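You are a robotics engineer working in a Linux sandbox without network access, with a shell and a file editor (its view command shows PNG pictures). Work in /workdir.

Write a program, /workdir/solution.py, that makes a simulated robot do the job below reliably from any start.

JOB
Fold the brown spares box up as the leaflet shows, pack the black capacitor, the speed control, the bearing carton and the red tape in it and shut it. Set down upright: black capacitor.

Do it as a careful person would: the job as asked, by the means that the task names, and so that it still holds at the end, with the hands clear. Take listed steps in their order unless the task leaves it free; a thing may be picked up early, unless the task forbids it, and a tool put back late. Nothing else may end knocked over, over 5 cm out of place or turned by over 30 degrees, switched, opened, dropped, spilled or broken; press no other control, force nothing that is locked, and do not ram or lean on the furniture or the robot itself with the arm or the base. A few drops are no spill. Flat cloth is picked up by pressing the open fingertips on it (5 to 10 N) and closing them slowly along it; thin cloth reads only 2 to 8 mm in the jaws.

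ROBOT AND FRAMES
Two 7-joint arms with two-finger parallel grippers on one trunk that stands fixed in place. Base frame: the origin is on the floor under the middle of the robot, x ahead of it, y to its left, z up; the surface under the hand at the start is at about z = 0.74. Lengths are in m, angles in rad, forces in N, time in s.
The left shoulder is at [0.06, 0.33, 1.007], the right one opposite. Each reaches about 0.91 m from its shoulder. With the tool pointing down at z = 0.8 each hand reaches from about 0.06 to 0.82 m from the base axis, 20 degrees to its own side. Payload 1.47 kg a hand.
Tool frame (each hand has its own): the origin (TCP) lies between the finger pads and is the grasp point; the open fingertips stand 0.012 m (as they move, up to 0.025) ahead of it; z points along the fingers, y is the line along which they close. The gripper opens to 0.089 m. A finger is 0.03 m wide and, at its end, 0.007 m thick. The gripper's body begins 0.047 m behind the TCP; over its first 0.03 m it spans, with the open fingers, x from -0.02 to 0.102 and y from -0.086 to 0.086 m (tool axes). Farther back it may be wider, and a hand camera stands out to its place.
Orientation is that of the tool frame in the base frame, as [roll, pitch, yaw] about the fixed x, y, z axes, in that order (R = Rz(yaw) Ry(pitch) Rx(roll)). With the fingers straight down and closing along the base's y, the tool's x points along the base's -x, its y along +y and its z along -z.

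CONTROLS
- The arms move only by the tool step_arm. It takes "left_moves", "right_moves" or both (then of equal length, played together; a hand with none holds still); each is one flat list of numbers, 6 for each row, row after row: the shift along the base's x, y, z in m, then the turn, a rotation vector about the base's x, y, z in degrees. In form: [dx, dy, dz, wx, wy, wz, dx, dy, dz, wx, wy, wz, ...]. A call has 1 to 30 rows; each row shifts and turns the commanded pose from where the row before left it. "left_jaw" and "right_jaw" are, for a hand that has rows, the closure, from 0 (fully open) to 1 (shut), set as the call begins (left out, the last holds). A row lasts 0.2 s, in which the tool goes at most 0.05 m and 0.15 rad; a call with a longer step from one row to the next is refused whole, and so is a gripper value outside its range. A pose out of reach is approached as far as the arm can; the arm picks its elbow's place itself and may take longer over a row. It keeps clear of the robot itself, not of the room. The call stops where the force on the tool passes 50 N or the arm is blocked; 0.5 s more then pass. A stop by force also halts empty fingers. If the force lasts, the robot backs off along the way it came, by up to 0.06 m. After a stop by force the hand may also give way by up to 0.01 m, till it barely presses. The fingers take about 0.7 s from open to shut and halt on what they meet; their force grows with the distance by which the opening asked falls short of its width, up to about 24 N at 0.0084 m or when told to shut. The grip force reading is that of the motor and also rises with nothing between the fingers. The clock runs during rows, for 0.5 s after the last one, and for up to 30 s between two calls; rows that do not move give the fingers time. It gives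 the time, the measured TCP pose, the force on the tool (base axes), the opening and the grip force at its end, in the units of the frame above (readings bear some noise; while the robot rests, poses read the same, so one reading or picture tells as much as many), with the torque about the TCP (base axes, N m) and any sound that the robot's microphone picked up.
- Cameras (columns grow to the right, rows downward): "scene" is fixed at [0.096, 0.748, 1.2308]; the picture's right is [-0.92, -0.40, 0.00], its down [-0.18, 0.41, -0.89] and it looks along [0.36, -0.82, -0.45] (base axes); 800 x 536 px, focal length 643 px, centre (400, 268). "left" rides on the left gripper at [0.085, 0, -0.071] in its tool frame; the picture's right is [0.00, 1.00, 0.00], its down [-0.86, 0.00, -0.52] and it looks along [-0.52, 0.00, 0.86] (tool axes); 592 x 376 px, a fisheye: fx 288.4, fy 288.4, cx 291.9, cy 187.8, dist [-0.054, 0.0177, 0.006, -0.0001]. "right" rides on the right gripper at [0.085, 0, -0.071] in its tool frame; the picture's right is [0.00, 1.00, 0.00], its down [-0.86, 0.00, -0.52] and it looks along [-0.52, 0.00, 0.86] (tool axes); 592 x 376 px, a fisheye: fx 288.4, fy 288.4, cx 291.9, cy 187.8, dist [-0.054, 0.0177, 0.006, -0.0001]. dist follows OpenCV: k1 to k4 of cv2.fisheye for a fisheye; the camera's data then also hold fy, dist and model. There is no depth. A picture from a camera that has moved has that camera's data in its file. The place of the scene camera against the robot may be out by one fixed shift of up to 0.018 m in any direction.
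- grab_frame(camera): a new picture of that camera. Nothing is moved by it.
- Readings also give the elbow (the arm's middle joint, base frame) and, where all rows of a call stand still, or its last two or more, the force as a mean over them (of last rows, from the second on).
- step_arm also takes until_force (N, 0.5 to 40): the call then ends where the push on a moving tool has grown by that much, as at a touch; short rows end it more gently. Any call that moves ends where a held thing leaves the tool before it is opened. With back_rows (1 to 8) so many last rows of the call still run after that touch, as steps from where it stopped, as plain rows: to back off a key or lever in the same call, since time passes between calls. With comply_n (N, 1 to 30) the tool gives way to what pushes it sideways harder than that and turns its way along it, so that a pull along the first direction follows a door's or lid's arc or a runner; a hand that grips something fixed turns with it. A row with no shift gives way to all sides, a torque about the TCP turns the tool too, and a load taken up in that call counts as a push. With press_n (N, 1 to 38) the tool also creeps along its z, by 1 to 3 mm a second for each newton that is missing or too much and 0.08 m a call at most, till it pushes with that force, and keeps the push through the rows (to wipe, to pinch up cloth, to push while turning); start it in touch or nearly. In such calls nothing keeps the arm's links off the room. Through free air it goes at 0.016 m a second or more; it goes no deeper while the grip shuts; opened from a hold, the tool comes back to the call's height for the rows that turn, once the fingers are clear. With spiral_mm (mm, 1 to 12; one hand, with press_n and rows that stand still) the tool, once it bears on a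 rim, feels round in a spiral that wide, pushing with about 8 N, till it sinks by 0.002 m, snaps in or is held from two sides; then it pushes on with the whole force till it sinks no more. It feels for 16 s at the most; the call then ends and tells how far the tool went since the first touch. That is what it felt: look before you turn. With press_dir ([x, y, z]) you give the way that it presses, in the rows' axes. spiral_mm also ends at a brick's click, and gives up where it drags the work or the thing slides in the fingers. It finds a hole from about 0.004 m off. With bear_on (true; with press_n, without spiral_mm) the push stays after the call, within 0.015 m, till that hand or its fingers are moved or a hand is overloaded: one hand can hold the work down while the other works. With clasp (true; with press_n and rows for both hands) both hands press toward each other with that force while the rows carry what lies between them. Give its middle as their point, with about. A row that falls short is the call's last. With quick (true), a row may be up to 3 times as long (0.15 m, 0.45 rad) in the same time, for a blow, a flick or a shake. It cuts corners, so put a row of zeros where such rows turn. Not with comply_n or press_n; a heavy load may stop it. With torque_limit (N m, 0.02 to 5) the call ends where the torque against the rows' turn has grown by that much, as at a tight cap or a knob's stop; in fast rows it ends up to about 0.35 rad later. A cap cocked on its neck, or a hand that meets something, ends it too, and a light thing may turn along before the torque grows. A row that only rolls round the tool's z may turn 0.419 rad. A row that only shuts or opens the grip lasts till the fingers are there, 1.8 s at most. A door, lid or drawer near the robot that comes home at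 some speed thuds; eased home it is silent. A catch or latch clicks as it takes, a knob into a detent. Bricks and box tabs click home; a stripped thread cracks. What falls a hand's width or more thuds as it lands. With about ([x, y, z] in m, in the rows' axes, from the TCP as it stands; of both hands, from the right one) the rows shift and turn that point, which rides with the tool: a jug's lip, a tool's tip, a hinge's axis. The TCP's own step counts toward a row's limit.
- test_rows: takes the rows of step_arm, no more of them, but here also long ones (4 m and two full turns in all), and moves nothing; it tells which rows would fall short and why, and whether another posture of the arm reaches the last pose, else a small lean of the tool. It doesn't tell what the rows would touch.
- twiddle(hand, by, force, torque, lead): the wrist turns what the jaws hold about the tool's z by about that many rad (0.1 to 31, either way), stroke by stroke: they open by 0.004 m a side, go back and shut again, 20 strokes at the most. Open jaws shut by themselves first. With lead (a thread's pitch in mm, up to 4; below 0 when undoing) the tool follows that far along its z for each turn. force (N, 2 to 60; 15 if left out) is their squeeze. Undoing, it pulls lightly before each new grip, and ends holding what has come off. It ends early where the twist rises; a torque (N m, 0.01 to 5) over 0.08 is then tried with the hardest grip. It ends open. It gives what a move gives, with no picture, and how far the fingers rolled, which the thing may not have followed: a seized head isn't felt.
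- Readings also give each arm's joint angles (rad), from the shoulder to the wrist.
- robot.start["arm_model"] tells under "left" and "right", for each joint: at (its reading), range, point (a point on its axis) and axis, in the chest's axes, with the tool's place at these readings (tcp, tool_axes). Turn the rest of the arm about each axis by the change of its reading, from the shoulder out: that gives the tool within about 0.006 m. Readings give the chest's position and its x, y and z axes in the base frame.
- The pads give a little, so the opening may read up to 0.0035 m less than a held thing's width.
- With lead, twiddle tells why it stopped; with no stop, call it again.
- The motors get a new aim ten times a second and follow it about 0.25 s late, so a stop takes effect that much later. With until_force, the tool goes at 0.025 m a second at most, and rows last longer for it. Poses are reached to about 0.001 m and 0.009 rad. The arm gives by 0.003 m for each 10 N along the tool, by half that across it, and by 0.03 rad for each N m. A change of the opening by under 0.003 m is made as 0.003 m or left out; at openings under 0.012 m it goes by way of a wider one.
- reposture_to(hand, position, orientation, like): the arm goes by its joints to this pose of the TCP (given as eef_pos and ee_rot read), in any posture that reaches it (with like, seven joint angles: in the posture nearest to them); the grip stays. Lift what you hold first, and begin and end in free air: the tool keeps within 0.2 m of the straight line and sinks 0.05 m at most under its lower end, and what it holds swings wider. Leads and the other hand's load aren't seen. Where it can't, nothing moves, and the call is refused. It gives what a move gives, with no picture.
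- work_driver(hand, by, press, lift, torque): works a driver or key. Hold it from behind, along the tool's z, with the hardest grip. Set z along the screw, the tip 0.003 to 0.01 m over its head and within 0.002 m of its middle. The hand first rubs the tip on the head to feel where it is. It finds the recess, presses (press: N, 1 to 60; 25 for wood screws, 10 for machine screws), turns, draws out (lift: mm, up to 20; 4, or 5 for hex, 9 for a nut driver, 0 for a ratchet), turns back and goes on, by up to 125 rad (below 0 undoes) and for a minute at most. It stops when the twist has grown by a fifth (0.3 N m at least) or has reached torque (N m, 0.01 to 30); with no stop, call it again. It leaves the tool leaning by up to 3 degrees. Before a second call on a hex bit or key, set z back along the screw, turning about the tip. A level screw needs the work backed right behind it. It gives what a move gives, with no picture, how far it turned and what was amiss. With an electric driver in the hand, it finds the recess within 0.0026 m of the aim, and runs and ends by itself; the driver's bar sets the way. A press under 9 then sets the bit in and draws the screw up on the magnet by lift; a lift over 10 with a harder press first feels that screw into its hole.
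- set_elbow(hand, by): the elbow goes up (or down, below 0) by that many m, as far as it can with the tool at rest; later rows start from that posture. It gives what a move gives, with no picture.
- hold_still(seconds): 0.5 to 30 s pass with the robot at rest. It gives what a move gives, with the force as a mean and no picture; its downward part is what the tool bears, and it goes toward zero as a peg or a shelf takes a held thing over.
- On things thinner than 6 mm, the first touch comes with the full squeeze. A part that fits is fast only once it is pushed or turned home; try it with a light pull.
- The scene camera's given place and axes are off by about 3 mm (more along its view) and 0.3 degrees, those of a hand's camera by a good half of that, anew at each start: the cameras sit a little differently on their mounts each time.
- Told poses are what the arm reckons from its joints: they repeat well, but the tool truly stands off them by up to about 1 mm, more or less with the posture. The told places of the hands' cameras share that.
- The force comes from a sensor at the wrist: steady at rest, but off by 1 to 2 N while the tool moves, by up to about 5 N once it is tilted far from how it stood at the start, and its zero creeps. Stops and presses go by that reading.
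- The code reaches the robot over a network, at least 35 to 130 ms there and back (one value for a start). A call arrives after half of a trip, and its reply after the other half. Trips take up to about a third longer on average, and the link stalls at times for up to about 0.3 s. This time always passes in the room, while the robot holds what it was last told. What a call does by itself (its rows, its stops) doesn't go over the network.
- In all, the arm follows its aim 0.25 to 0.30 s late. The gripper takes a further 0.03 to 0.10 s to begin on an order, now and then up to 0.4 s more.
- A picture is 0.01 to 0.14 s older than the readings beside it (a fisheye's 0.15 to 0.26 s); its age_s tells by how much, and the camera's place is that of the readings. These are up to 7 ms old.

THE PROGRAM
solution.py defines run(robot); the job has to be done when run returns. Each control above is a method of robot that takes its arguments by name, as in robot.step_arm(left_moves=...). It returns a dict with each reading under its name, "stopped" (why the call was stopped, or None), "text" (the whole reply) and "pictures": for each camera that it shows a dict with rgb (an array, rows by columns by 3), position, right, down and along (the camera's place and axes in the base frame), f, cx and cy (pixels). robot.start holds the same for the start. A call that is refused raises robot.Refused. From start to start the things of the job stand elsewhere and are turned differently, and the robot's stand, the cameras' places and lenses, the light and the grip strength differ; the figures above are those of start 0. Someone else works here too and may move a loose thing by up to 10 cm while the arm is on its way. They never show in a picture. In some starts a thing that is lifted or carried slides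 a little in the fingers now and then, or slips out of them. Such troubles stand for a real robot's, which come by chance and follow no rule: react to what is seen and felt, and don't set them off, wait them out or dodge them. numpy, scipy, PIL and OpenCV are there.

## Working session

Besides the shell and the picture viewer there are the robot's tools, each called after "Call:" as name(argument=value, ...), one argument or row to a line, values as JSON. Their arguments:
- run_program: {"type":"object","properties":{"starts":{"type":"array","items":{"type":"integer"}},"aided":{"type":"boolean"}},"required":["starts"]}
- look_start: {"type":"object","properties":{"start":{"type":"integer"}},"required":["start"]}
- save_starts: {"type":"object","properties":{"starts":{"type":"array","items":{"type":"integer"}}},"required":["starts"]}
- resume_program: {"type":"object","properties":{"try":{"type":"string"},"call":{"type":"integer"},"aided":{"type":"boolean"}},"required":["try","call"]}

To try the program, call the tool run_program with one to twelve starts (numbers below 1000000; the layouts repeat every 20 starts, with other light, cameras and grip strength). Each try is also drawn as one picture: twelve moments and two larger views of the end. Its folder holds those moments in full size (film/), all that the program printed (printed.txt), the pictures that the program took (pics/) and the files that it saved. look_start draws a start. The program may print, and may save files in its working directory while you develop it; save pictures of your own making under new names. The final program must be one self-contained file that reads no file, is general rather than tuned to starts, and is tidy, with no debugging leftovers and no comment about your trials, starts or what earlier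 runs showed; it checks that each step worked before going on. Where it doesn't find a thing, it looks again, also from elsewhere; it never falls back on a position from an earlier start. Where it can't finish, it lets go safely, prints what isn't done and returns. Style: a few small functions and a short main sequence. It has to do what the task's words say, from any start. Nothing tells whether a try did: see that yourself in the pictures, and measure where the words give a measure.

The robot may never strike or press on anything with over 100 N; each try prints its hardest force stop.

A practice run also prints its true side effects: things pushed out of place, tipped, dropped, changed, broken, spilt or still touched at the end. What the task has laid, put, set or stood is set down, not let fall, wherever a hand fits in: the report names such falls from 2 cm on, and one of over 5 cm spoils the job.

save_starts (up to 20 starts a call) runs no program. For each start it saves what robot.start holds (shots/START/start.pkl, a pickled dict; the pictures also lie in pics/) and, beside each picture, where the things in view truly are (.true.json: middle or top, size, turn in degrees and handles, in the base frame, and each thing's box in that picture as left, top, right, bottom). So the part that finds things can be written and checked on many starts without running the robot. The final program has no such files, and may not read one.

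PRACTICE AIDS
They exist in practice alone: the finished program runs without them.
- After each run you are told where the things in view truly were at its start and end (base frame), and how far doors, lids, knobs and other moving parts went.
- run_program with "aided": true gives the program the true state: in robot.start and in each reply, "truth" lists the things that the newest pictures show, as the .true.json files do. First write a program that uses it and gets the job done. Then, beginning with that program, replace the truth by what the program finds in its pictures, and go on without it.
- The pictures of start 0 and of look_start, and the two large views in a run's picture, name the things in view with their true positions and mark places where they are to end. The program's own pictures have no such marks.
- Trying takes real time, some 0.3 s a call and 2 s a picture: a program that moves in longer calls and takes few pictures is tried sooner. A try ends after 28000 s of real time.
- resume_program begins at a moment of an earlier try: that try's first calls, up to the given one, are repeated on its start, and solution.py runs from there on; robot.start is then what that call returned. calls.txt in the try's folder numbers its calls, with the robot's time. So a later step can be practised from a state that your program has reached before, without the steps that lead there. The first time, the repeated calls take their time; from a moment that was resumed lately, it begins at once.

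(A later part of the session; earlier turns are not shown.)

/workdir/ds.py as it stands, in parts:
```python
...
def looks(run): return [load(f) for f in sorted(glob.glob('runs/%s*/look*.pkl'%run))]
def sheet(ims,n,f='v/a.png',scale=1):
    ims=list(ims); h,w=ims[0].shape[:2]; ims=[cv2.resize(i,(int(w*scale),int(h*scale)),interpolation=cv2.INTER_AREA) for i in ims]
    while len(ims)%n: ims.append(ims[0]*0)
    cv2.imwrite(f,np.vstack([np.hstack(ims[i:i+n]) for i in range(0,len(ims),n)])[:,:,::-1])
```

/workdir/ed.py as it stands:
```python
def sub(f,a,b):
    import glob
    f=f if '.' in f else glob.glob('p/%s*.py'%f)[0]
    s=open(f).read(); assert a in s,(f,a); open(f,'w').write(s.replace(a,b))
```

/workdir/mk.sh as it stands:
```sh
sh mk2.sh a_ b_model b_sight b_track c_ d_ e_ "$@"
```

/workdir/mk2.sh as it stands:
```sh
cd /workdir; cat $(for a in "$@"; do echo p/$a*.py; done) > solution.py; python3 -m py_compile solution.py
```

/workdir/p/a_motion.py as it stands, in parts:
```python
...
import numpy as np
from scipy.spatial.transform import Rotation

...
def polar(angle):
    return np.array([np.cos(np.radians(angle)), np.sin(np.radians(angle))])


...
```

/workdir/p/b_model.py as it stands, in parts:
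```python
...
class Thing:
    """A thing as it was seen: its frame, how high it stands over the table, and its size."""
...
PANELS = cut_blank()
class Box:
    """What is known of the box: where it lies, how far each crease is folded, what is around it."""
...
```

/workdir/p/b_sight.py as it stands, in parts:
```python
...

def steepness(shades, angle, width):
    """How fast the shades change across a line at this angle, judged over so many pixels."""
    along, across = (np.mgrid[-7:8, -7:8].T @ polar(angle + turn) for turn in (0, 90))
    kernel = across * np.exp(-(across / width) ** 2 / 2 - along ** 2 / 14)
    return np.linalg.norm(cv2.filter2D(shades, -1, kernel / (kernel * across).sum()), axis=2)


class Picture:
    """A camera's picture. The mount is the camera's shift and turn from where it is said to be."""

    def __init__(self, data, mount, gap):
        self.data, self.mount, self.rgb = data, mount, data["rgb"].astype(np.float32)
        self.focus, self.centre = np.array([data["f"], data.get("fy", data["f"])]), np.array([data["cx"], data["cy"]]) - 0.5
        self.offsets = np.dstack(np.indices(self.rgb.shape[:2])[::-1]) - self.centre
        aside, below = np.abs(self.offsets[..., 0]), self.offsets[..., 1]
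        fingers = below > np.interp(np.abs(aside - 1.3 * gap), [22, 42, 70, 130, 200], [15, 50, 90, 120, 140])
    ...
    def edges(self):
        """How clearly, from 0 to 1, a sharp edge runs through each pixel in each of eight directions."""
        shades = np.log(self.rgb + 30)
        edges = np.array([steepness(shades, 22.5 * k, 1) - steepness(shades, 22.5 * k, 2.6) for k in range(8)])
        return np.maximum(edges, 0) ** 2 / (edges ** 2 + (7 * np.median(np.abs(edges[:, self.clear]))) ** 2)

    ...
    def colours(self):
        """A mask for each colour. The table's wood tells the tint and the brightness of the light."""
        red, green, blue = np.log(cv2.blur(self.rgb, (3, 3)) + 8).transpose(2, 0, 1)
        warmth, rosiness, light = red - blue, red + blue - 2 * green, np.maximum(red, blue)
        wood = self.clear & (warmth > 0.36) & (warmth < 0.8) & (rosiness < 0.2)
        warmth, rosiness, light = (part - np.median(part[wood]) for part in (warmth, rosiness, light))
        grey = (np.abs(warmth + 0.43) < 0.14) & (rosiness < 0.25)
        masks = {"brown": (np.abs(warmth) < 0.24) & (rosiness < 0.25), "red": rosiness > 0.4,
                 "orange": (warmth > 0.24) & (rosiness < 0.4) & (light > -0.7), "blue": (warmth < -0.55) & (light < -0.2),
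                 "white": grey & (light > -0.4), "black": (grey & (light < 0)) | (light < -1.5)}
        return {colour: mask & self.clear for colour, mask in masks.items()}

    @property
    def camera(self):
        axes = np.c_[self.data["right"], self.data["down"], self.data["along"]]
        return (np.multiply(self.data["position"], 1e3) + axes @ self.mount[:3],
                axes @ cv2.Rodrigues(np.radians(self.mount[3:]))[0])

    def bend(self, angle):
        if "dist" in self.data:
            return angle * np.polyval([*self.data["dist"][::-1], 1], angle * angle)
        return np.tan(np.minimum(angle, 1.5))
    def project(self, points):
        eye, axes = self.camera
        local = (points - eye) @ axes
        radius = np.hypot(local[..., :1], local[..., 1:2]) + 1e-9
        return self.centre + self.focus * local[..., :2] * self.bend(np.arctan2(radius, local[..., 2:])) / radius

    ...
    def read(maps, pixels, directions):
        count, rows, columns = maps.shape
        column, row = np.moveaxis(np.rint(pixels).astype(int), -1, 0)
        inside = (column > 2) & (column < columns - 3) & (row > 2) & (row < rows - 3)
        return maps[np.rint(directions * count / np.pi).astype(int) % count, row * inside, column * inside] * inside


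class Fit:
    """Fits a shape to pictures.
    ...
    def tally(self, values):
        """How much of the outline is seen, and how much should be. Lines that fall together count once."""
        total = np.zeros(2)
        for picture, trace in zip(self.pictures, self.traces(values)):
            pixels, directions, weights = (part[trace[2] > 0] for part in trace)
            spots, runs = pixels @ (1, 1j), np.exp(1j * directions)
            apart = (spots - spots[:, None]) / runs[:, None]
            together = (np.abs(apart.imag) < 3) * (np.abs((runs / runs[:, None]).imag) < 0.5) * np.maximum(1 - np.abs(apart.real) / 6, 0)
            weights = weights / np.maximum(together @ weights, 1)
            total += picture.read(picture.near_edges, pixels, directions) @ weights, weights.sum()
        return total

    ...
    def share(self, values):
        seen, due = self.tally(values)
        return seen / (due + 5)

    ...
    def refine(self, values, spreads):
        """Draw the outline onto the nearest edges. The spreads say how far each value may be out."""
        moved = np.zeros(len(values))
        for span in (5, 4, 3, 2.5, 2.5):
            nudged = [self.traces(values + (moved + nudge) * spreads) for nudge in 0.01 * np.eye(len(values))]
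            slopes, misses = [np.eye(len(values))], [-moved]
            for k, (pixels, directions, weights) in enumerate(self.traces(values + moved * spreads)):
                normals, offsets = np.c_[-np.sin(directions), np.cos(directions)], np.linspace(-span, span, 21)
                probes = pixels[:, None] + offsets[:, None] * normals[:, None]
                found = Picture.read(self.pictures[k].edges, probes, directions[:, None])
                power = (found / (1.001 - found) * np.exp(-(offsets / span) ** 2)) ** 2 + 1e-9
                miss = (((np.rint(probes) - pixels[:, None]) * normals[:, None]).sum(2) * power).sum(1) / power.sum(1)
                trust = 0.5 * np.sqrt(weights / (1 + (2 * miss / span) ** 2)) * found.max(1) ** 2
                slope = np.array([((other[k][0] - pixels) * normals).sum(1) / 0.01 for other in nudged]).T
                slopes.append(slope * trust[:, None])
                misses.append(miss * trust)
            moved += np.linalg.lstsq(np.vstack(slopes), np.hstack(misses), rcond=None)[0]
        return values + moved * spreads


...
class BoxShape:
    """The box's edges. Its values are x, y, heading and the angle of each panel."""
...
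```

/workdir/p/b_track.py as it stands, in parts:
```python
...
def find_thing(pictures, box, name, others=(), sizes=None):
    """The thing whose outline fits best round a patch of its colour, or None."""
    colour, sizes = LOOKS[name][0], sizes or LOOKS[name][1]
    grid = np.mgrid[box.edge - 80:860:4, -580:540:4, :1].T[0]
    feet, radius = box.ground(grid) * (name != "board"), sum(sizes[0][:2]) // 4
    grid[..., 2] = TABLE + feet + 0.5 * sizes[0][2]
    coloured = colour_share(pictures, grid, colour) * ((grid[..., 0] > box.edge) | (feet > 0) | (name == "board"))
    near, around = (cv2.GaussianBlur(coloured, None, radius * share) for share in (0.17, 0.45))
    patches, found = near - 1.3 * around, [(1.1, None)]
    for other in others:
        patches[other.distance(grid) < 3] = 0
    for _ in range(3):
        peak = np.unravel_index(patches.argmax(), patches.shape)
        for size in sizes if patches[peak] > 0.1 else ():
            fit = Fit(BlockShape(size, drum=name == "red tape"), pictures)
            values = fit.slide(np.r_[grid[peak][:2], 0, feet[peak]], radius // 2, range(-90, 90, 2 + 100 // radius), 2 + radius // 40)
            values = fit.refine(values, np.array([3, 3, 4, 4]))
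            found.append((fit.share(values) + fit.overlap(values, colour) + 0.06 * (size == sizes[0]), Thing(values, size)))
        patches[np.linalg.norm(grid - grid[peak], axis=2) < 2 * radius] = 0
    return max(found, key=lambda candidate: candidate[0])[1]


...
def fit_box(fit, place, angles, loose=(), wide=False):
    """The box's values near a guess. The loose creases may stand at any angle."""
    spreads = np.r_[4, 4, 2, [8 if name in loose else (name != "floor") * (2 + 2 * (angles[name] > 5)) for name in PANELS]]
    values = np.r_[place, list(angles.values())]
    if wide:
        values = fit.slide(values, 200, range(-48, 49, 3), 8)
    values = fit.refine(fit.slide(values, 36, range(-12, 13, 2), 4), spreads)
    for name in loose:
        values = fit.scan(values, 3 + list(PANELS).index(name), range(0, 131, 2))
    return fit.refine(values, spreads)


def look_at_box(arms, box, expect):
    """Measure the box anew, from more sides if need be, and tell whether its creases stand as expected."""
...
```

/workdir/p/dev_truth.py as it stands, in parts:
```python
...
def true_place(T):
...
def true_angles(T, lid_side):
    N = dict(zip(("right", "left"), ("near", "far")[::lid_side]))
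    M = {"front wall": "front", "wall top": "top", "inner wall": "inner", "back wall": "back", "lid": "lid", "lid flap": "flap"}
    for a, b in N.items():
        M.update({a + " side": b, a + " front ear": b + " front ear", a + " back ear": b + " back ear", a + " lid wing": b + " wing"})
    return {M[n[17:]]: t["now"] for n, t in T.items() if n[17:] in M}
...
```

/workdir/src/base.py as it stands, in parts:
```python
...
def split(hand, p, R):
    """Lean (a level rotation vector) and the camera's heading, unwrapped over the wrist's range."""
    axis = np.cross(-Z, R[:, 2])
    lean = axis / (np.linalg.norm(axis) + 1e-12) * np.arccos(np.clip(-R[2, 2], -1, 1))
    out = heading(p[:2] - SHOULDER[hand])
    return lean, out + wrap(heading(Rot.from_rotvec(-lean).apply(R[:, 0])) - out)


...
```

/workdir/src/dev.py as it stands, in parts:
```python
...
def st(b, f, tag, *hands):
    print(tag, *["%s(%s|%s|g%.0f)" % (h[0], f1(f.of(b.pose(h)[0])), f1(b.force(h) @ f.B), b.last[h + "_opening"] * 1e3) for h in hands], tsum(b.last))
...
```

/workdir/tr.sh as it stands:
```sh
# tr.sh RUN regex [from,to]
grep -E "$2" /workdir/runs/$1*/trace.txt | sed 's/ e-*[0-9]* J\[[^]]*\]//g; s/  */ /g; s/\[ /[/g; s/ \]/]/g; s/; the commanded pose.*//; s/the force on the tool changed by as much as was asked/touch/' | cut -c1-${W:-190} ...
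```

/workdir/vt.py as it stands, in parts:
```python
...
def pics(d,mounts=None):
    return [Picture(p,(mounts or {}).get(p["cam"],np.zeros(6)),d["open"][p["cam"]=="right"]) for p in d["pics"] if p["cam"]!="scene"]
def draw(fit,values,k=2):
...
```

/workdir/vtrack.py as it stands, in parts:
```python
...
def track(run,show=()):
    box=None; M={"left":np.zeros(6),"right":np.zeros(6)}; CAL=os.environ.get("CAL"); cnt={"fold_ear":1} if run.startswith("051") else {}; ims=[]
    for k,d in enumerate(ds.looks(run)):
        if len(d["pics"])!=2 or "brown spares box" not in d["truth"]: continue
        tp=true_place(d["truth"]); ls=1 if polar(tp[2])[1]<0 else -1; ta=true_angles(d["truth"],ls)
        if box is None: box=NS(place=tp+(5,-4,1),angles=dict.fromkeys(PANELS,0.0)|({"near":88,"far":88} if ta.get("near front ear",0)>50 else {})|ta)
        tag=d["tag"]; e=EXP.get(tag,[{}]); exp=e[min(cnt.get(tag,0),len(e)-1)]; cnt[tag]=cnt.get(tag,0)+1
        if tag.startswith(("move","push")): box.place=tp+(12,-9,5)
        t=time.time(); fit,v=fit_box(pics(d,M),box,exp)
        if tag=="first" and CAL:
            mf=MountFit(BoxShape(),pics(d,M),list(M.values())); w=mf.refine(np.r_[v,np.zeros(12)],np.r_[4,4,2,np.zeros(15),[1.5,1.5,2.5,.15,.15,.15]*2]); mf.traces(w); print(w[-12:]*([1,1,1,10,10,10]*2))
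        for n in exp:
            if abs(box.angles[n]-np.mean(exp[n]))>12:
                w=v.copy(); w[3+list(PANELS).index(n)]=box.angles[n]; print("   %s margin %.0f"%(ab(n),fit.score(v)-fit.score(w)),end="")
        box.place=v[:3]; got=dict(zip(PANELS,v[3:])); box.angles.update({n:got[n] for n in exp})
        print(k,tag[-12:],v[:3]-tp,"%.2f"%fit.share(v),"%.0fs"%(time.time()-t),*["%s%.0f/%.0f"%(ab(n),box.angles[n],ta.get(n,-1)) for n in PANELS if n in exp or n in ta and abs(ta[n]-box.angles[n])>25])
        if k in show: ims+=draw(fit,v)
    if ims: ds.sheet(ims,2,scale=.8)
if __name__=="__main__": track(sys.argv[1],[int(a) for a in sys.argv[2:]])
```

```bash
cd /workdir && python3 - <<'EOF'
exec(open("vt.py").read())
ims=[]
C={"brown":(120,90,50),"red":(255,0,0),"orange":(255,160,0),"blue":(0,0,255),"black":(0,255,0),"white":(255,255,255)}
for r,k,c,n in (('052_start12',26,0,"bearing carton"),('052_start12',26,1,"bearing carton"),('051_start4',21,1,"bearing carton"),('051_start4',22,0,"bearing carton"),('052_start12',18,0,"black capacitor"),('051_start4',19,0,"black capacitor"),('051_start4',20,0,"black capacitor"),('052_start12',29,1,"black capacitor")):
    L=ds.looks(r); T={}
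    for d in L[:k+1]: T.update(d["truth"])
    p=pics(L[k])[c]; im=np.zeros_like(p.data["rgb"])
    for nn,m in p.colours.items(): im[m]=C[nn]
    q=p.project(np.array(T[n]["centre"])*1e3+10*Z).astype(int); print(p.data["rgb"][q[1],q[0]-8:q[0]+9:8].tolist())
    ims+=[cv2.resize(cv2.getRectSubPix(i,(100,100),(float(q[0]),float(q[1]))),None,fx=2.3,fy=2.3,interpolation=cv2.INTER_NEAREST) for i in (p.data["rgb"],im)]
ds.sheet(ims,8)
EOF
```

```text
[[198, 131, 95], [210, 163, 132], [174, 90, 40]]
[[251, 203, 174], [255, 230, 204], [234, 180, 156]]
[[246, 231, 207], [248, 232, 208], [246, 211, 182]]
[[253, 254, 238], [255, 255, 245], [255, 250, 228]]
[[22, 22, 26], [68, 66, 67], [32, 30, 33]]
[[61, 61, 59], [127, 122, 116], [152, 146, 138]]
[[49, 45, 45], [52, 46, 44], [18, 17, 20]]
[[56, 53, 53], [63, 60, 63], [60, 60, 61]]
```

View /workdir/v/a.png

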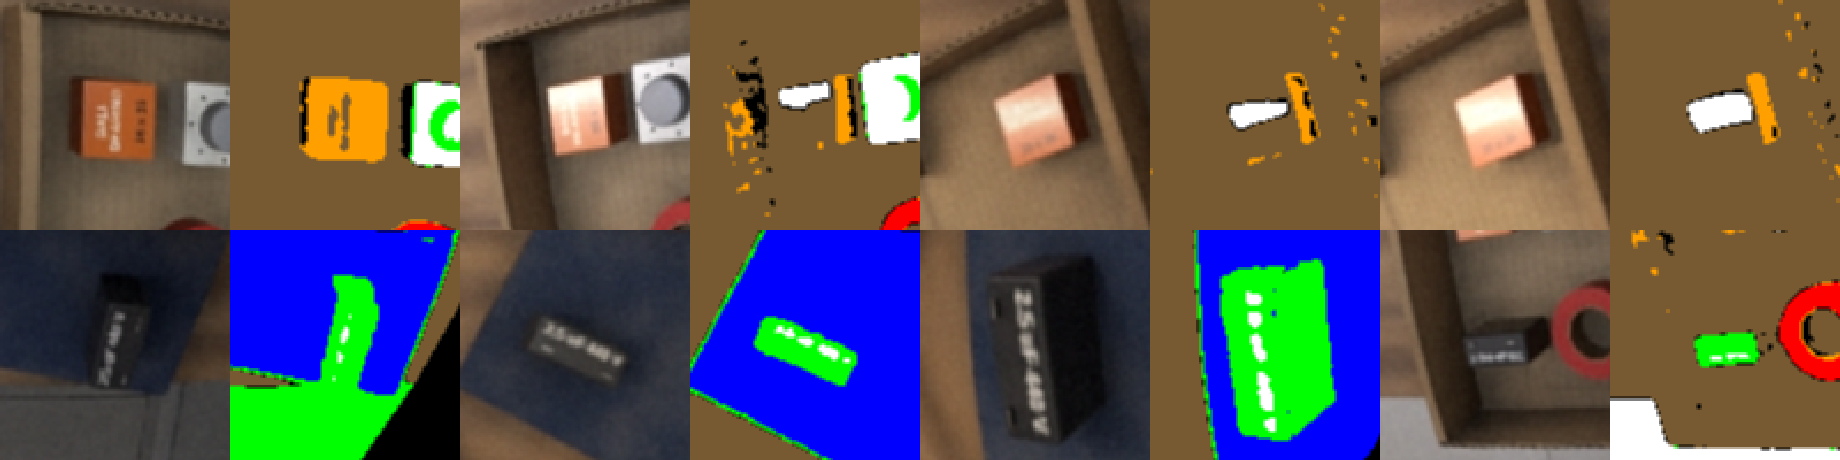

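```bash
cd /workdir && python3 - <<'EOF'
from ed import sub
s=open('p/b_sight.py').read()
a=s.index('        masks = {"brown"'); b=s.index('    @property\n    def camera')
s=s[:a]+'''        glare = ((rosiness > 0.09) & (light > 0.15)) | (red > 5.5)
        masks = {"brown": (np.abs(warmth) < 0.24) & (rosiness < 0.25), "red": rosiness > 0.4, "blue": (warmth < -0.55) & (light < -0.2),
                 "orange": (warmth > 0.27 - 0.6 * glare) & (rosiness < 0.4) & (light > -0.9),
                 "white": grey & (light > -0.4), "black": (grey & (light < 0)) | (light < -1.5)}
        return {colour: binary_closing(binary_opening(mask), iterations=3) & self.clear for colour, mask in masks.items()}

'''+s[b:]
s=s.replace("shades = np.log(self.rgb + 30)","shades = np.dstack([np.log(self.rgb + 20), np.float32(0.2) * self.colours[\"blue\"]])")
open('p/b_sight.py','w').write(s)
sub('a_','from scipy.spatial','from scipy.ndimage import binary_closing, binary_opening\nfrom scipy.spatial')
sub('b_track','radius // 2, range','radius // 2 + 6, range')
EOF
export OMP_NUM_THREADS=1 OPENBLAS_NUM_THREADS=1;(python3 vitem.py 052_start12:385 052_start0:285 052_start15:290 > /tmp/a.txt 2>&1 & python3 vitem.py 051_start4:433 052_start6:433 046_start14:238 > /tmp/b.txt 2>&1; wait); cat /tmp/a.txt /tmp/b.txt | grep -v edge | sed 's/-0\b/0/g; s/ z-*[0-3]\b//g; s/ y-*[0-3]\b//g; s/ tape 1.[4-7][^|]*|//; s/| cont 1.[5-9][^|]*//'
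```

```text
0 survey 5s cart 1.8/1.3 1,0 | capa 1.5/1.2 -1,-2 y4
18 board 2s cart 1.7/1.2 1,-1 | capa 1.3/1.1 1,-2
19  control 2s cart 1.7/1.5 1,1 | capa 1.3/1.1 -58,195 z-11 y-86
20 pack 4s cart 1.7/1.5 1,0 | capa 1.4/1.2 1,-2
21 board 2s cart 1.7/1.6 1,1 | capa 1.4/1.2 1,-1
22 red tape 2s cart 1.8/1.1 1,0
23 pack 4s cart 1.7/1.5 1,0 | capa 1.4/1.2 0,-1
24 board 2s cart 1.6/1.6 2,1 | capa 1.4/1.2 1,-2
25 g carton 1s cart 1.9/1.2 0,2 | cont 1.3/1.1 210,-330 z-4 y-14
26 pack 3s cart 1.7/1.4 -1,-2 | capa 1.4/1.2 0,-2
27 board 2s cart 1.6/1.3 0,-2 | capa 1.4/1.2 1,-2
28 apacitor 1s capa 1.5/1.1 0,-1
29 pack 3s cart 1.8/1.4 -1,-1 | capa 1.3/1.0 -1,-1
0 survey 5s cart 1.8/1.4 1,0 z5 | capa 1.6/1.2 -2,-1 y8
0 survey 5s cart 1.7/1.3 3,-4 | capa 1.3/1.3 1,-9 LYING
0 survey 5s cart 1.7/1.3 -2,0 | capa 1.5/1.4 0,-1
13 board 2s cart 1.7/1.2 -3,0 | capa 1.3/1.1 -3,-1
14  control 2s cart 1.6/1.1 -3,-2 | capa 1.6/1.2 -5,-1
15 pack 4s cart 1.7/1.4 -2,0 | capa 1.5/1.3 -1,0
16 board 2s cart 1.6/1.3 -3,0 | capa 1.4/1.2 -2,1
17 red tape 2s cart 1.8/1.3 -3,-1 | capa 1.4/1.0 -2,-2
18 pack 4s cart 1.7/1.4 -2,0 | capa 1.5/1.3 0,1
19 board 2s cart 1.6/1.1 -3,0 | capa 1.3/1.3 -1,1
20 g carton 2s cart 1.9/1.4 -2,-1 | capa 1.3/1.2 -18,-1 LYING
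21 pack 4s cart 1.8/1.1 -1,0 | capa 1.5/1.2 0,0
22 board 2s cart 1.5/1.0 -3,2 | capa 1.4/1.3 -2,1
23 apacitor 2s capa 1.6/1.1 -2,-3
24 pack 3s cart 1.7/1.2 0,0 | capa 1.3/1.1 -2,0
0 survey 4s cart 1.8/1.4 -1,-3 | capa 1.6/1.2 -1,-5
0 survey 4s cart 1.7/1.2 1,-2 | capa 1.7/1.4 2,-2
```

```bash
cd /workdir && sh mk.sh dev_truth
```

```text
(no output)
```

Call:
run_program(
  starts=[20],
  aided=true,
)

```text
start 20: the program ran to its end; ended at 1017 s after 467 calls; force stops 0; side effects: none; picture: runs/054_start20/film.png
truly, at the start (base frame, m): brown spares box middle [0.479, 0.177, 0.741], turned 152.0 degrees; black capacitor middle [0.409, -0.301, 0.768], turned -50.0 degrees; brown spares box inside top [0.478, 0.176, 0.743], turned 152.0 degrees; speed control middle [0.543, -0.308, 0.77], turned -61.0 degrees; bearing carton middle [0.494, -0.24, 0.764], turned -47.0 degrees; red tape middle [0.46, -0.368, 0.761], turned -55.0 degrees; brown spares box back wall middle [0.429, 0.084, 0.741], turned to -0.0 degrees (shut 90.0, open 0.0); brown spares box left back ear middle [0.536, 0.028, 0.741], turned to 0.0 degrees (shut 90.0, open 0.0); brown spares box lid middle [0.382, -0.005, 0.741], turned to -0.0 degrees (shut 90.0, open 0.0); brown spares box left side middle [0.585, 0.121, 0.741], turned to 0.0 degrees (shut 90.0, open 0.0); brown spares box right back ear middle [0.323, 0.141, 0.741], turned to 0.0 degrees (shut 90.0, open 0.0); spares board middle [0.478, -0.303, 0.746], turned -55.0 degrees; brown spares box left lid wing middle [0.478, -0.059, 0.741], turned to 0.0 degrees (shut 90.0, open 0.0); brown spares box right side middle [0.372, 0.234, 0.741], turned to 0.0 degrees (shut 90.0, open 0.0); brown spares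 box right lid wing middle [0.283, 0.045, 0.741], turned to 0.0 degrees (shut 90.0, open 0.0); brown spares box front wall middle [0.529, 0.271, 0.741], turned to -0.0 degrees (shut 90.0, open 0.0)
truly, at the end (base frame, m): brown spares box middle [0.461, 0.155, 0.741], turned -167.0 degrees; brown spares box inside top [0.461, 0.154, 0.743], turned -167.0 degrees; brown spares box wall top middle [0.444, 0.232, 0.79], turned to 86.1 degrees (shut 90.0, open 0.0); brown spares box front wall middle [0.443, 0.235, 0.766], turned to 89.4 degrees (shut 90.0, open 0.0); brown spares box inner wall middle [0.444, 0.228, 0.766], turned to 93.1 degrees (shut 90.0, open 0.0); brown spares box lid flap middle [0.446, 0.221, 0.763], turned to 98.9 degrees (shut 90.0, open 0.0); brown spares box back wall middle [0.478, 0.076, 0.766], turned to 90.5 degrees (shut 90.0, open 0.0); brown spares box lid middle [0.462, 0.151, 0.786], turned to 92.2 degrees (shut 90.0, open 0.0); brown spares box left back ear middle [0.546, 0.094, 0.766], turned to 90.2 degrees (shut 90.0, open 0.0); brown spares box left lid wing middle [0.552, 0.173, 0.767], turned to 87.8 degrees (shut 90.0, open 0.0); brown spares box left side middle [0.555, 0.176, 0.766], turned to 89.5 degrees (shut 90.0, open 0.0); brown spares box right lid wing middle [0.371, 0.133, 0.767], turned to 87.8 degrees (shut 90.0, open 0.0); brown spares box right side middle [0.366, 0.134, 0.766], turned to 89.5 degrees (shut 90.0, open 0.0); box leaflet middle [0.795, 0.01, 0.873], turned -84.0 degrees; spares board middle [0.478, -0.303, 0.746], turned -55.0 degrees
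truly, parts that move: brown spares box back wall turns from 90 (shut) to 0 (open) degrees: -0 at the start, -0.5 to 90.5 on the way, 90.5 at the end; brown spares box left back ear turns from 90 (shut) to 0 (open) degrees: 0 at the start, -12.6 to 172 on the way, 90.2 at the end; brown spares box lid turns from 90 (shut) to 0 (open) degrees: -0 at the start, -1.4 to 92.2 on the way, 92.2 at the end; brown spares box left side turns from 90 (shut) to 0 (open) degrees: 0 at the start, -0.1 to 140.6 on the way, 89.5 at the end; brown spares box right back ear turns from 90 (shut) to 0 (open) degrees: 0 at the start, -11.5 to 172 on the way, 90.3 at the end; brown spares box left lid wing turns from 90 (shut) to 0 (open) degrees: 0 at the start, -0.1 to 99.4 on the way, 87.8 at the end; brown spares box right side turns from 90 (shut) to 0 (open) degrees: 0 at the start, 0 to 140.1 on the way, 89.5 at the end; brown spares box right lid wing turns from 90 (shut) to 0 (open) degrees: 0 at the start, 0 to 98.2 on the way, 87.8 at the end
edge 286.0 M [ 0.6 -0.   7.7] [0.  0.3 2. ] [ 2.6 15.8  2. ]
46 _at_box 480,179,-118 e1,1,0.2 s999
71 to_edge 442,178,-108 e1,1,-0.1 s999
95 to_edge 404,172,-98 e1,1,0.1 s989
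134 ar_side 398,166,-95 e1,1,0.2 s999 fa16/15
178 ar_side 399,168,-94 e0,1,0.0 s999 ne82/83
201 k_place 452,229,-90 e0,1,0.1 s999
246 ar_side 449,226,-90 e0,1,-0.1 s999 fa87/83
285 old_ear 447,222,-90 e0,1,-0.0 s999 nfe94/94
324 old_ear 445,220,-89 e1,1,0.0 s899 ffe95/94
355 old_ear 443,220,-89 e1,0,-0.2 s899 nbe92/94
394 old_ear 441,217,-89 e1,0,-0.2 s899 fbe95/95
432 e_front 443,218,-89 e1,-0,0.1 s889 fr39/39
491 l_front 442,222,-89 e1,1,0.1 s889 fr91/89 to87/85 in88/94
534 se_back 441,223,-89 e0,2,0.1 s879 ba31/32
566 ld_wing 441,226,-89 e1,2,0.2 s879 nw38/36
598 ld_wing 441,227,-89 e0,2,0.1 s879 fw40/35
635 ld_flap 441,229,-89 e0,1,0.2 s889 ba3/4 fl100/99
673 se_back 441,229,-89 e0,1,0.1 s879 ba10/10
724 pack 441,229,-89 e0,1,0.2 s879
772 pack 442,230,-89 e1,1,0.1 s879
818 pack 441,230,-89 e0,1,0.1 s889
866 pack 442,230,-89 e1,1,0.1 s889
908 ase_lid 441,230,-89 e1,2,0.1 s879 ba46/47 li25/25
931 _middle 460,157,-76 e-0,2,0.1 s859
967 k_wings 460,159,-78 e0,3,-0.2 s779 ba79/83 li69/64 nw87/87 fw83/87
1017 id_shut 460,157,-78 e-0,1,-0.2 s878 ba89/90 li93/92
```

View /workdir/runs/054_start20/film.png

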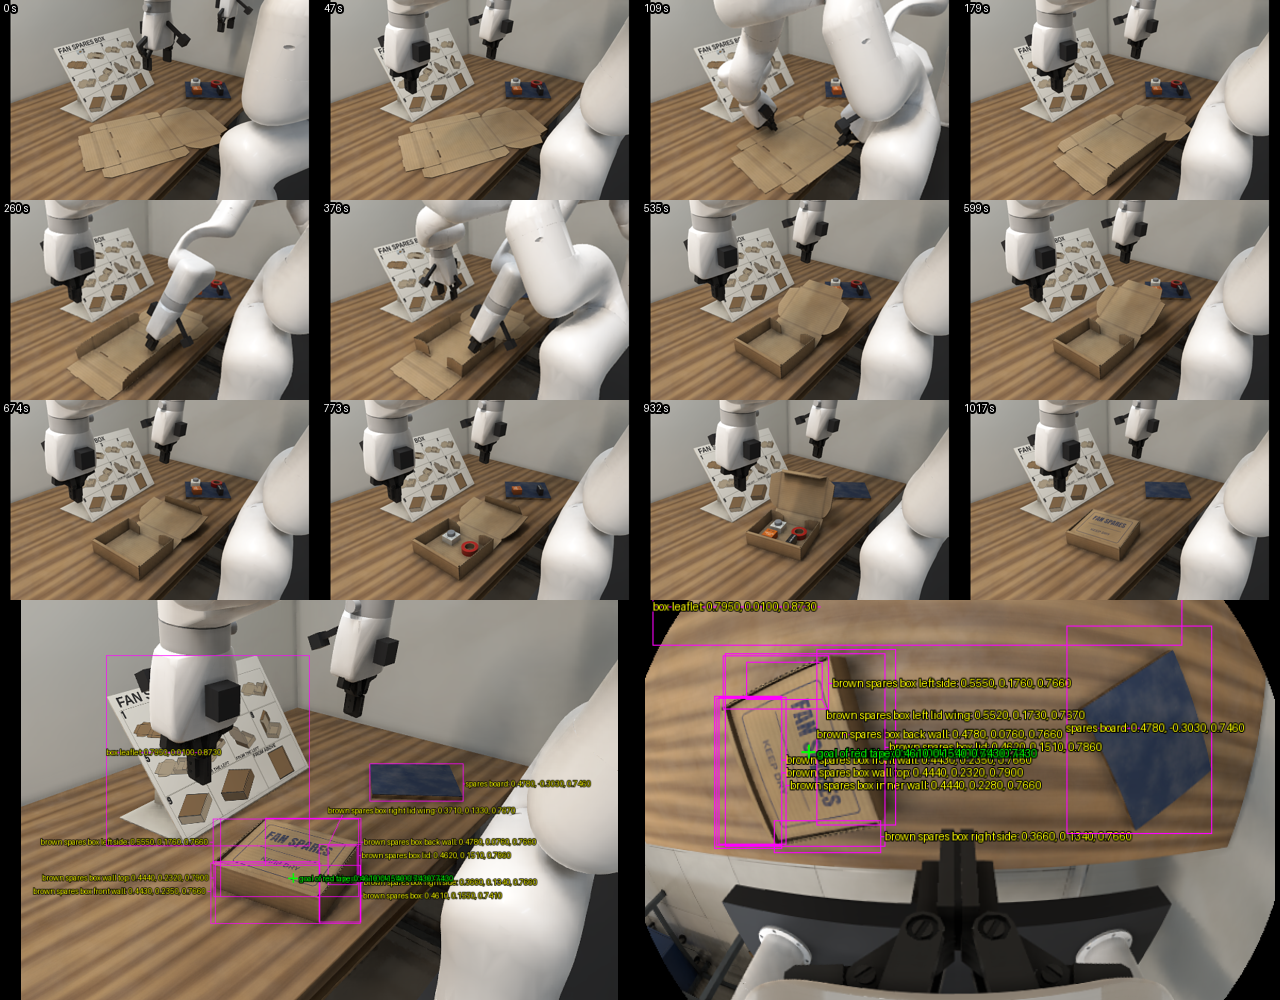

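```bash
cd /workdir; W=170 sh tr.sh 054 "pack:|spare" 1,14
```

```text
683 pack:1099 l [470.5 377.8 238.7] F[0.2 0.2 -0.4] g0.0 
685 pack:1099 l [479.9 509.7 240.9] F[0.3 0.1 -0.6] g0.0 
690 pack:1100 r [537.4 -195.2 189.5] F[-1. 0. 0.5] g0.0 
692 pack:1100 r [536.6 -306.5 190.2] F[-1.1 0. 0.5] g0.0 
699 pack:1104 r [545.7 -307.5 73.6] F[-1.2 0.3 0.8] g66.8 
702 pack:1108 r [546.3 -306.9 55.1] F[-0.9 0.1 0.8] g66.8 
705 pack:1109 r [546.7 -306.1 13.2] F[-1.1 0.3 0.6] g66.8 
707 pack:1112 r [546.7 -306.2 13.3] F[-1.1 0.1 0.7] g44.9 
713 pack:1115 r [484.3 199.2 28.2] F[-1. 0.1 -0.3] g44.9 cont485,195,45,1,0
715 pack:1116 r [483.9 199.2 4.2] F[-1. 0.1 1.1] g44.9 stopped in row 8 (right hand): touch
717 pack:1117 r [484.7 198.2 4.2] F[-1.3 0.3 0.8] g59.2 
718 pack:1119 r [483.5 198. 98.7] F[-1.5 0. 0.5] g59.2 
731 pack:1099 l [470.3 380.1 239.8] F[0.1 0.2 -0.4] g0.0 
733 pack:1099 l [480.6 508.7 240.1] F[0.1 0.2 -0.3] g0.0 
```

```bash
cd /workdir && cat > vre.py <<'EOF'
"""Replay the saved looks of a run offline: vre.py RUN [neg] [look numbers to draw]"""
exec(open("vt.py").read())
from types import SimpleNamespace as NS
CAM=["left","right","scene"]
def allpics(d): return [Picture(p,d["mounts"][CAM.index(p["cam"])],(d["open"]+[0])[CAM.index(p["cam"])]) for p in d["pics"]]
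def ab(k): return "".join(w[0] for w in k.split()) if " " in k else k[:2]
def mkbox(st):
    box=Box(NS(left=0,right=1),st["place"],st["edge"]); box.angles=dict(st["angles"]); box.board=Thing(st["board"],(170,200,12)); return box
def replay(run,neg=False,show=()):
    L=ds.looks(run); T={}; prev=None; ims=[]
    for k,d in enumerate(L):
        T.update(d["truth"]); st=d["state"]
        if len(d["pics"])!=3 or not st: continue
        use,prev=(prev if neg else d),d
        if show and k not in show or neg and not st["expect"]: continue
        box=mkbox(st); P=allpics(use); t=time.time()
        globals()["look"]=lambda arms,x,y,roll=0: [] if roll else P
        try: good=look_at_box(None,box,st["expect"])
        except Trouble as e: good=e
        v=np.r_[box.place,list(box.angles.values())]; ta=true_angles(T,box.lid_side); fit=Fit(BoxShape(),P)
        print(k,d["tag"][-8:],good,"%.1fs"%(time.time()-t),box.place-true_place(T) if T else box.place,"%.2f"%fit.share(v),*["%s%.0f/%.0f"%(ab(n),box.angles[n],st["angles"][n] if neg else ta.get(n,-1)) for n in st["expect"]])
        if show: ims+=[cv2.resize(i,(1184,520)) for i in draw(fit,v)]
    if ims: ds.sheet(ims,3,scale=.53)
if __name__=="__main__": replay(sys.argv[1],"neg" in sys.argv,[int(a) for a in sys.argv[2:] if a!="neg"])
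EOF
export OMP_NUM_THREADS=1 OPENBLAS_NUM_THREADS=1; python3 -m cProfile -s tottime vre.py 054 11 16 2>&1 | head -22 | cut -c1-130
```

```text
11 fold_ear True 6.6s [ 1.3 13.6 14.2] 0.90 nfe94/94
16 ll_front True 10.9s [-0.3 13.6 14.6] 0.82 fr91/89 to87/85 in88/94
         3662217 function calls (3646901 primitive calls) in 18.875 seconds

   Ordered by: internal time

   ncalls  tottime  percall  cumtime  percall filename:lineno(function)
       96    3.837    0.040    3.837    0.040 {filter2D}
      536    3.702    0.007    7.136    0.013 sol:470(tally)
     3906    3.481    0.001    6.161    0.002 sol:574(__call__)
    21142    1.337    0.000    1.337    0.000 {method 'reduce' of 'numpy.ufunc' objects}
     8100    0.861    0.000    1.350    0.000 sol:437(project)
    83044    0.689    0.000    1.071    0.000 _index_tricks_impl.py:344(__getitem__)
      100    0.565    0.006    0.565    0.006 {imdecode}
     5940    0.471    0.000    0.609    0.000 sol:449(read)
    70596    0.415    0.000    0.415    0.000 {Rodrigues}
   376863    0.236    0.000    0.236    0.000 {built-in method numpy.array}
      144    0.225    0.002    0.225    0.002 {built-in method scipy.ndimage._nd_image.binary_erosion}
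        6    0.166    0.028    5.027    0.838 sol:398(edges)
       24    0.150    0.006    0.150    0.006 {method 'partition' of 'numpy.ndarray' objects}
     7818    0.144    0.000    0.404    0.000 numeric.py:1556(cross)
     8796    0.142    0.000    0.699    0.000 _linalg.py:2623(norm)
```

```bash
cd /workdir && python3 - <<'EOF'
from ed import sub
s=open('p/b_sight.py').read()
a=s.index('def steepness'); b=s.index('class Picture')
s=s[:a]+'''def sharpness(shades, angle):
    """By how much the shades change faster right across a line at this angle than farther around it."""
    along, across = (np.mgrid[-4:5, -4:5].T @ polar(angle + turn) for turn in (0, 90))
    line = np.maximum(1 - np.abs(across), 0) * np.exp(-along ** 2 / 14)
    slopes = cv2.filter2D(cv2.filter2D(shades, -1, line), -1, across[3:6, 3:6])
    sharp, soft = (np.sqrt(np.einsum("ijk->ij", cv2.GaussianBlur(slopes, None, width) ** 2)) for width in (0.6, 2.4))
    return sharp - soft


'''+s[b:]
s=s.replace("steepness(shades, 22.5 * k, 1) - steepness(shades, 22.5 * k, 2.6)","sharpness(shades, 22.5 * k)")
s=s.replace('''        moved = np.zeros(len(values))
''','''        steps = np.diag(spreads)[spreads > 0]
        moved = np.zeros(len(steps))
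''').replace("(moved + nudge) * spreads) for nudge in 0.01 * np.eye(len(values))","(moved + nudge) @ steps) for nudge in 0.01 * np.eye(len(steps))").replace("[np.eye(len(values))]","[np.eye(len(steps))]").replace("moved * spreads","moved @ steps")
s=s.replace('''            spots, runs = pixels @ (1, 1j), np.exp(1j * directions)
            apart = (spots - spots[:, None]) / runs[:, None]
            together = (np.abs(apart.imag) < 3) * (np.abs((runs / runs[:, None]).imag) < 0.5) * np.maximum(1 - np.abs(apart.real) / 6, 0)
            weights = weights / np.maximum(together @ weights, 1)
''','''            one, other = KDTree(pixels).query_pairs(6, output_type="ndarray").T
            apart = (pixels[one] - pixels[other]) @ (1, 1j) / np.exp(1j * directions[one])
            together = (np.abs(apart.imag) < 3) * (np.abs(np.sin(directions[one] - directions[other])) < 0.5) * (1 - np.abs(apart) / 6)
            crowd = weights + sum(np.bincount(a, together * weights[b], len(weights)) for a, b in ((one, other), (other, one)))
            weights = weights / np.maximum(crowd, 1)
''')
open('p/b_sight.py','w').write(s)
sub('a_','from scipy.spatial.transform','from scipy.spatial import KDTree\nfrom scipy.spatial.transform')
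sub('b_track','''[8 if name in loose else (name != "floor") * (2 + 2 * (angles[name] > 5)) for name in PANELS]''','''[8 if name in loose else 4 * (angles[name] != 0) for name in PANELS]''')
sub('b_track','range(0, 131, 2)','range(0, 131, 3)')
sub('vre.py','T.update(d["truth"]); st=d["state"]','T.update(d["truth"]); st=d["state"]; T=d["truth"] if "brown spares box" in d["truth"] else T')
EOF
export OMP_NUM_THREADS=1 OPENBLAS_NUM_THREADS=1; (python3 vre.py 054 > /tmp/a.txt 2>&1 & python3 vre.py 054 neg > /tmp/b.txt 2>&1; wait); cat /tmp/a.txt /tmp/b.txt | grep -v pack
```

```text
4 k_at_box True 0.9s [1.  1.5 0.2] 0.92
5 _to_edge True 0.9s [ 0.9  1.  -0.1] 0.91
6 _to_edge True 0.9s [0.4 1.2 0.1] 0.90
7 far_side True 1.9s [0.8 1.2 0.2] 0.93 fa16/15
8 ear_side True 1.9s [0.5 1.  0. ] 0.94 ne82/-1
9 rk_place True 1.0s [0.6 1.  0.1] 0.92
10 far_side True 2.0s [ 0.2  0.9 -0. ] 0.91 fa86/-1
11 fold_ear True 2.1s [0.1 0.7 0.2] 0.90 nfe94/94
12 fold_ear True 2.2s [ 0.9  0.6 -0. ] 0.91 ffe95/94
13 fold_ear True 2.3s [ 0.7  0.5 -0. ] 0.91 nbe92/94
14 fold_ear True 2.4s [ 0.5  0.7 -0.1] 0.90 fbe94/95
15 se_front True 2.4s [ 0.8  0.4 -0. ] 0.87 fr40/39
16 ll_front True 3.7s [0.5 1.1 0.2] 0.81 fr91/89 to86/85 in89/94
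17 ise_back True 2.9s [ 0.3  1.7 -0. ] 0.80 ba32/32
18 old_wing True 3.1s [0.6 1.5 0.1] 0.79 nw37/36
19 old_wing True 3.2s [ 0.3  1.3 -0.1] 0.79 fw40/35
20 old_flap True 3.9s [0.6 0.9 0.1] 0.81 ba3/4 fl100/99
21 ise_back True 3.4s [0.3 1.2 0.2] 0.80 ba9/10
38 ease_lid True 3.8s [0.6 1.8 0.2] 0.82 ba46/47 li25/25
39 o_middle True 1.6s [-0.6  2.3  0.1] 0.76
40 ck_wings True 4.7s [ 0.2  3.2 -0. ] 0.80 ba79/83 li69/64 nw88/87 fw94/87
41 lid_shut True 3.6s [-0.3  1.9 -0.2] 0.76 ba89/90 li93/92
7 far_side False 3.3s [ 7.4  7.3 -3.3] 0.90 fa0/0
8 ear_side False 3.5s [-1.3 -0.6 -0.7] 0.93 ne-0/0
10 far_side False 3.5s [ 3.2  3.7 -0.5] 0.92 fa16/16
11 fold_ear False 3.7s [1.9 4.6 0.3] 0.91 nfe-1/0
12 fold_ear False 3.9s [ 3.   3.1 -0.6] 0.90 ffe-1/0
13 fold_ear False 4.0s [ 2.6 -0.  -0.3] 0.91 nbe0/0
14 fold_ear False 4.4s [ 3.   4.2 -0.3] 0.91 fbe-1/0
15 se_front False 4.7s [-1.4 -0.7 -0.1] 0.90 fr-0/0
16 ll_front False 6.9s [ 1.2 -2.6  0.2] 0.87 fr39/39 to3/0 in-1/0
17 ise_back False 5.3s [1.5 0.4 0.2] 0.81 ba-0/0
18 old_wing False 5.4s [ 0.3 -1.3 -0. ] 0.80 nw-1/0
19 old_wing False 5.5s [ 0.2  0.2 -0.2] 0.79 fw1/0
20 old_flap False 7.0s [ 1.2 -0.7  0.4] 0.79 ba32/31 fl1/0
21 ise_back False 5.9s [-0.4  0.3  0.1] 0.80 ba3/3
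38 ease_lid False 6.9s [ 1.   1.6 -0.1] 0.82 ba8/10 li2/0
40 ck_wings False 9.0s [-0.1  2.   1.8] 0.81 ba46/46 li24/25 nw39/38 fw37/40
41 lid_shut False 6.8s [-0.1  3.  -0.1] 0.81 ba79/79 li69/69
```

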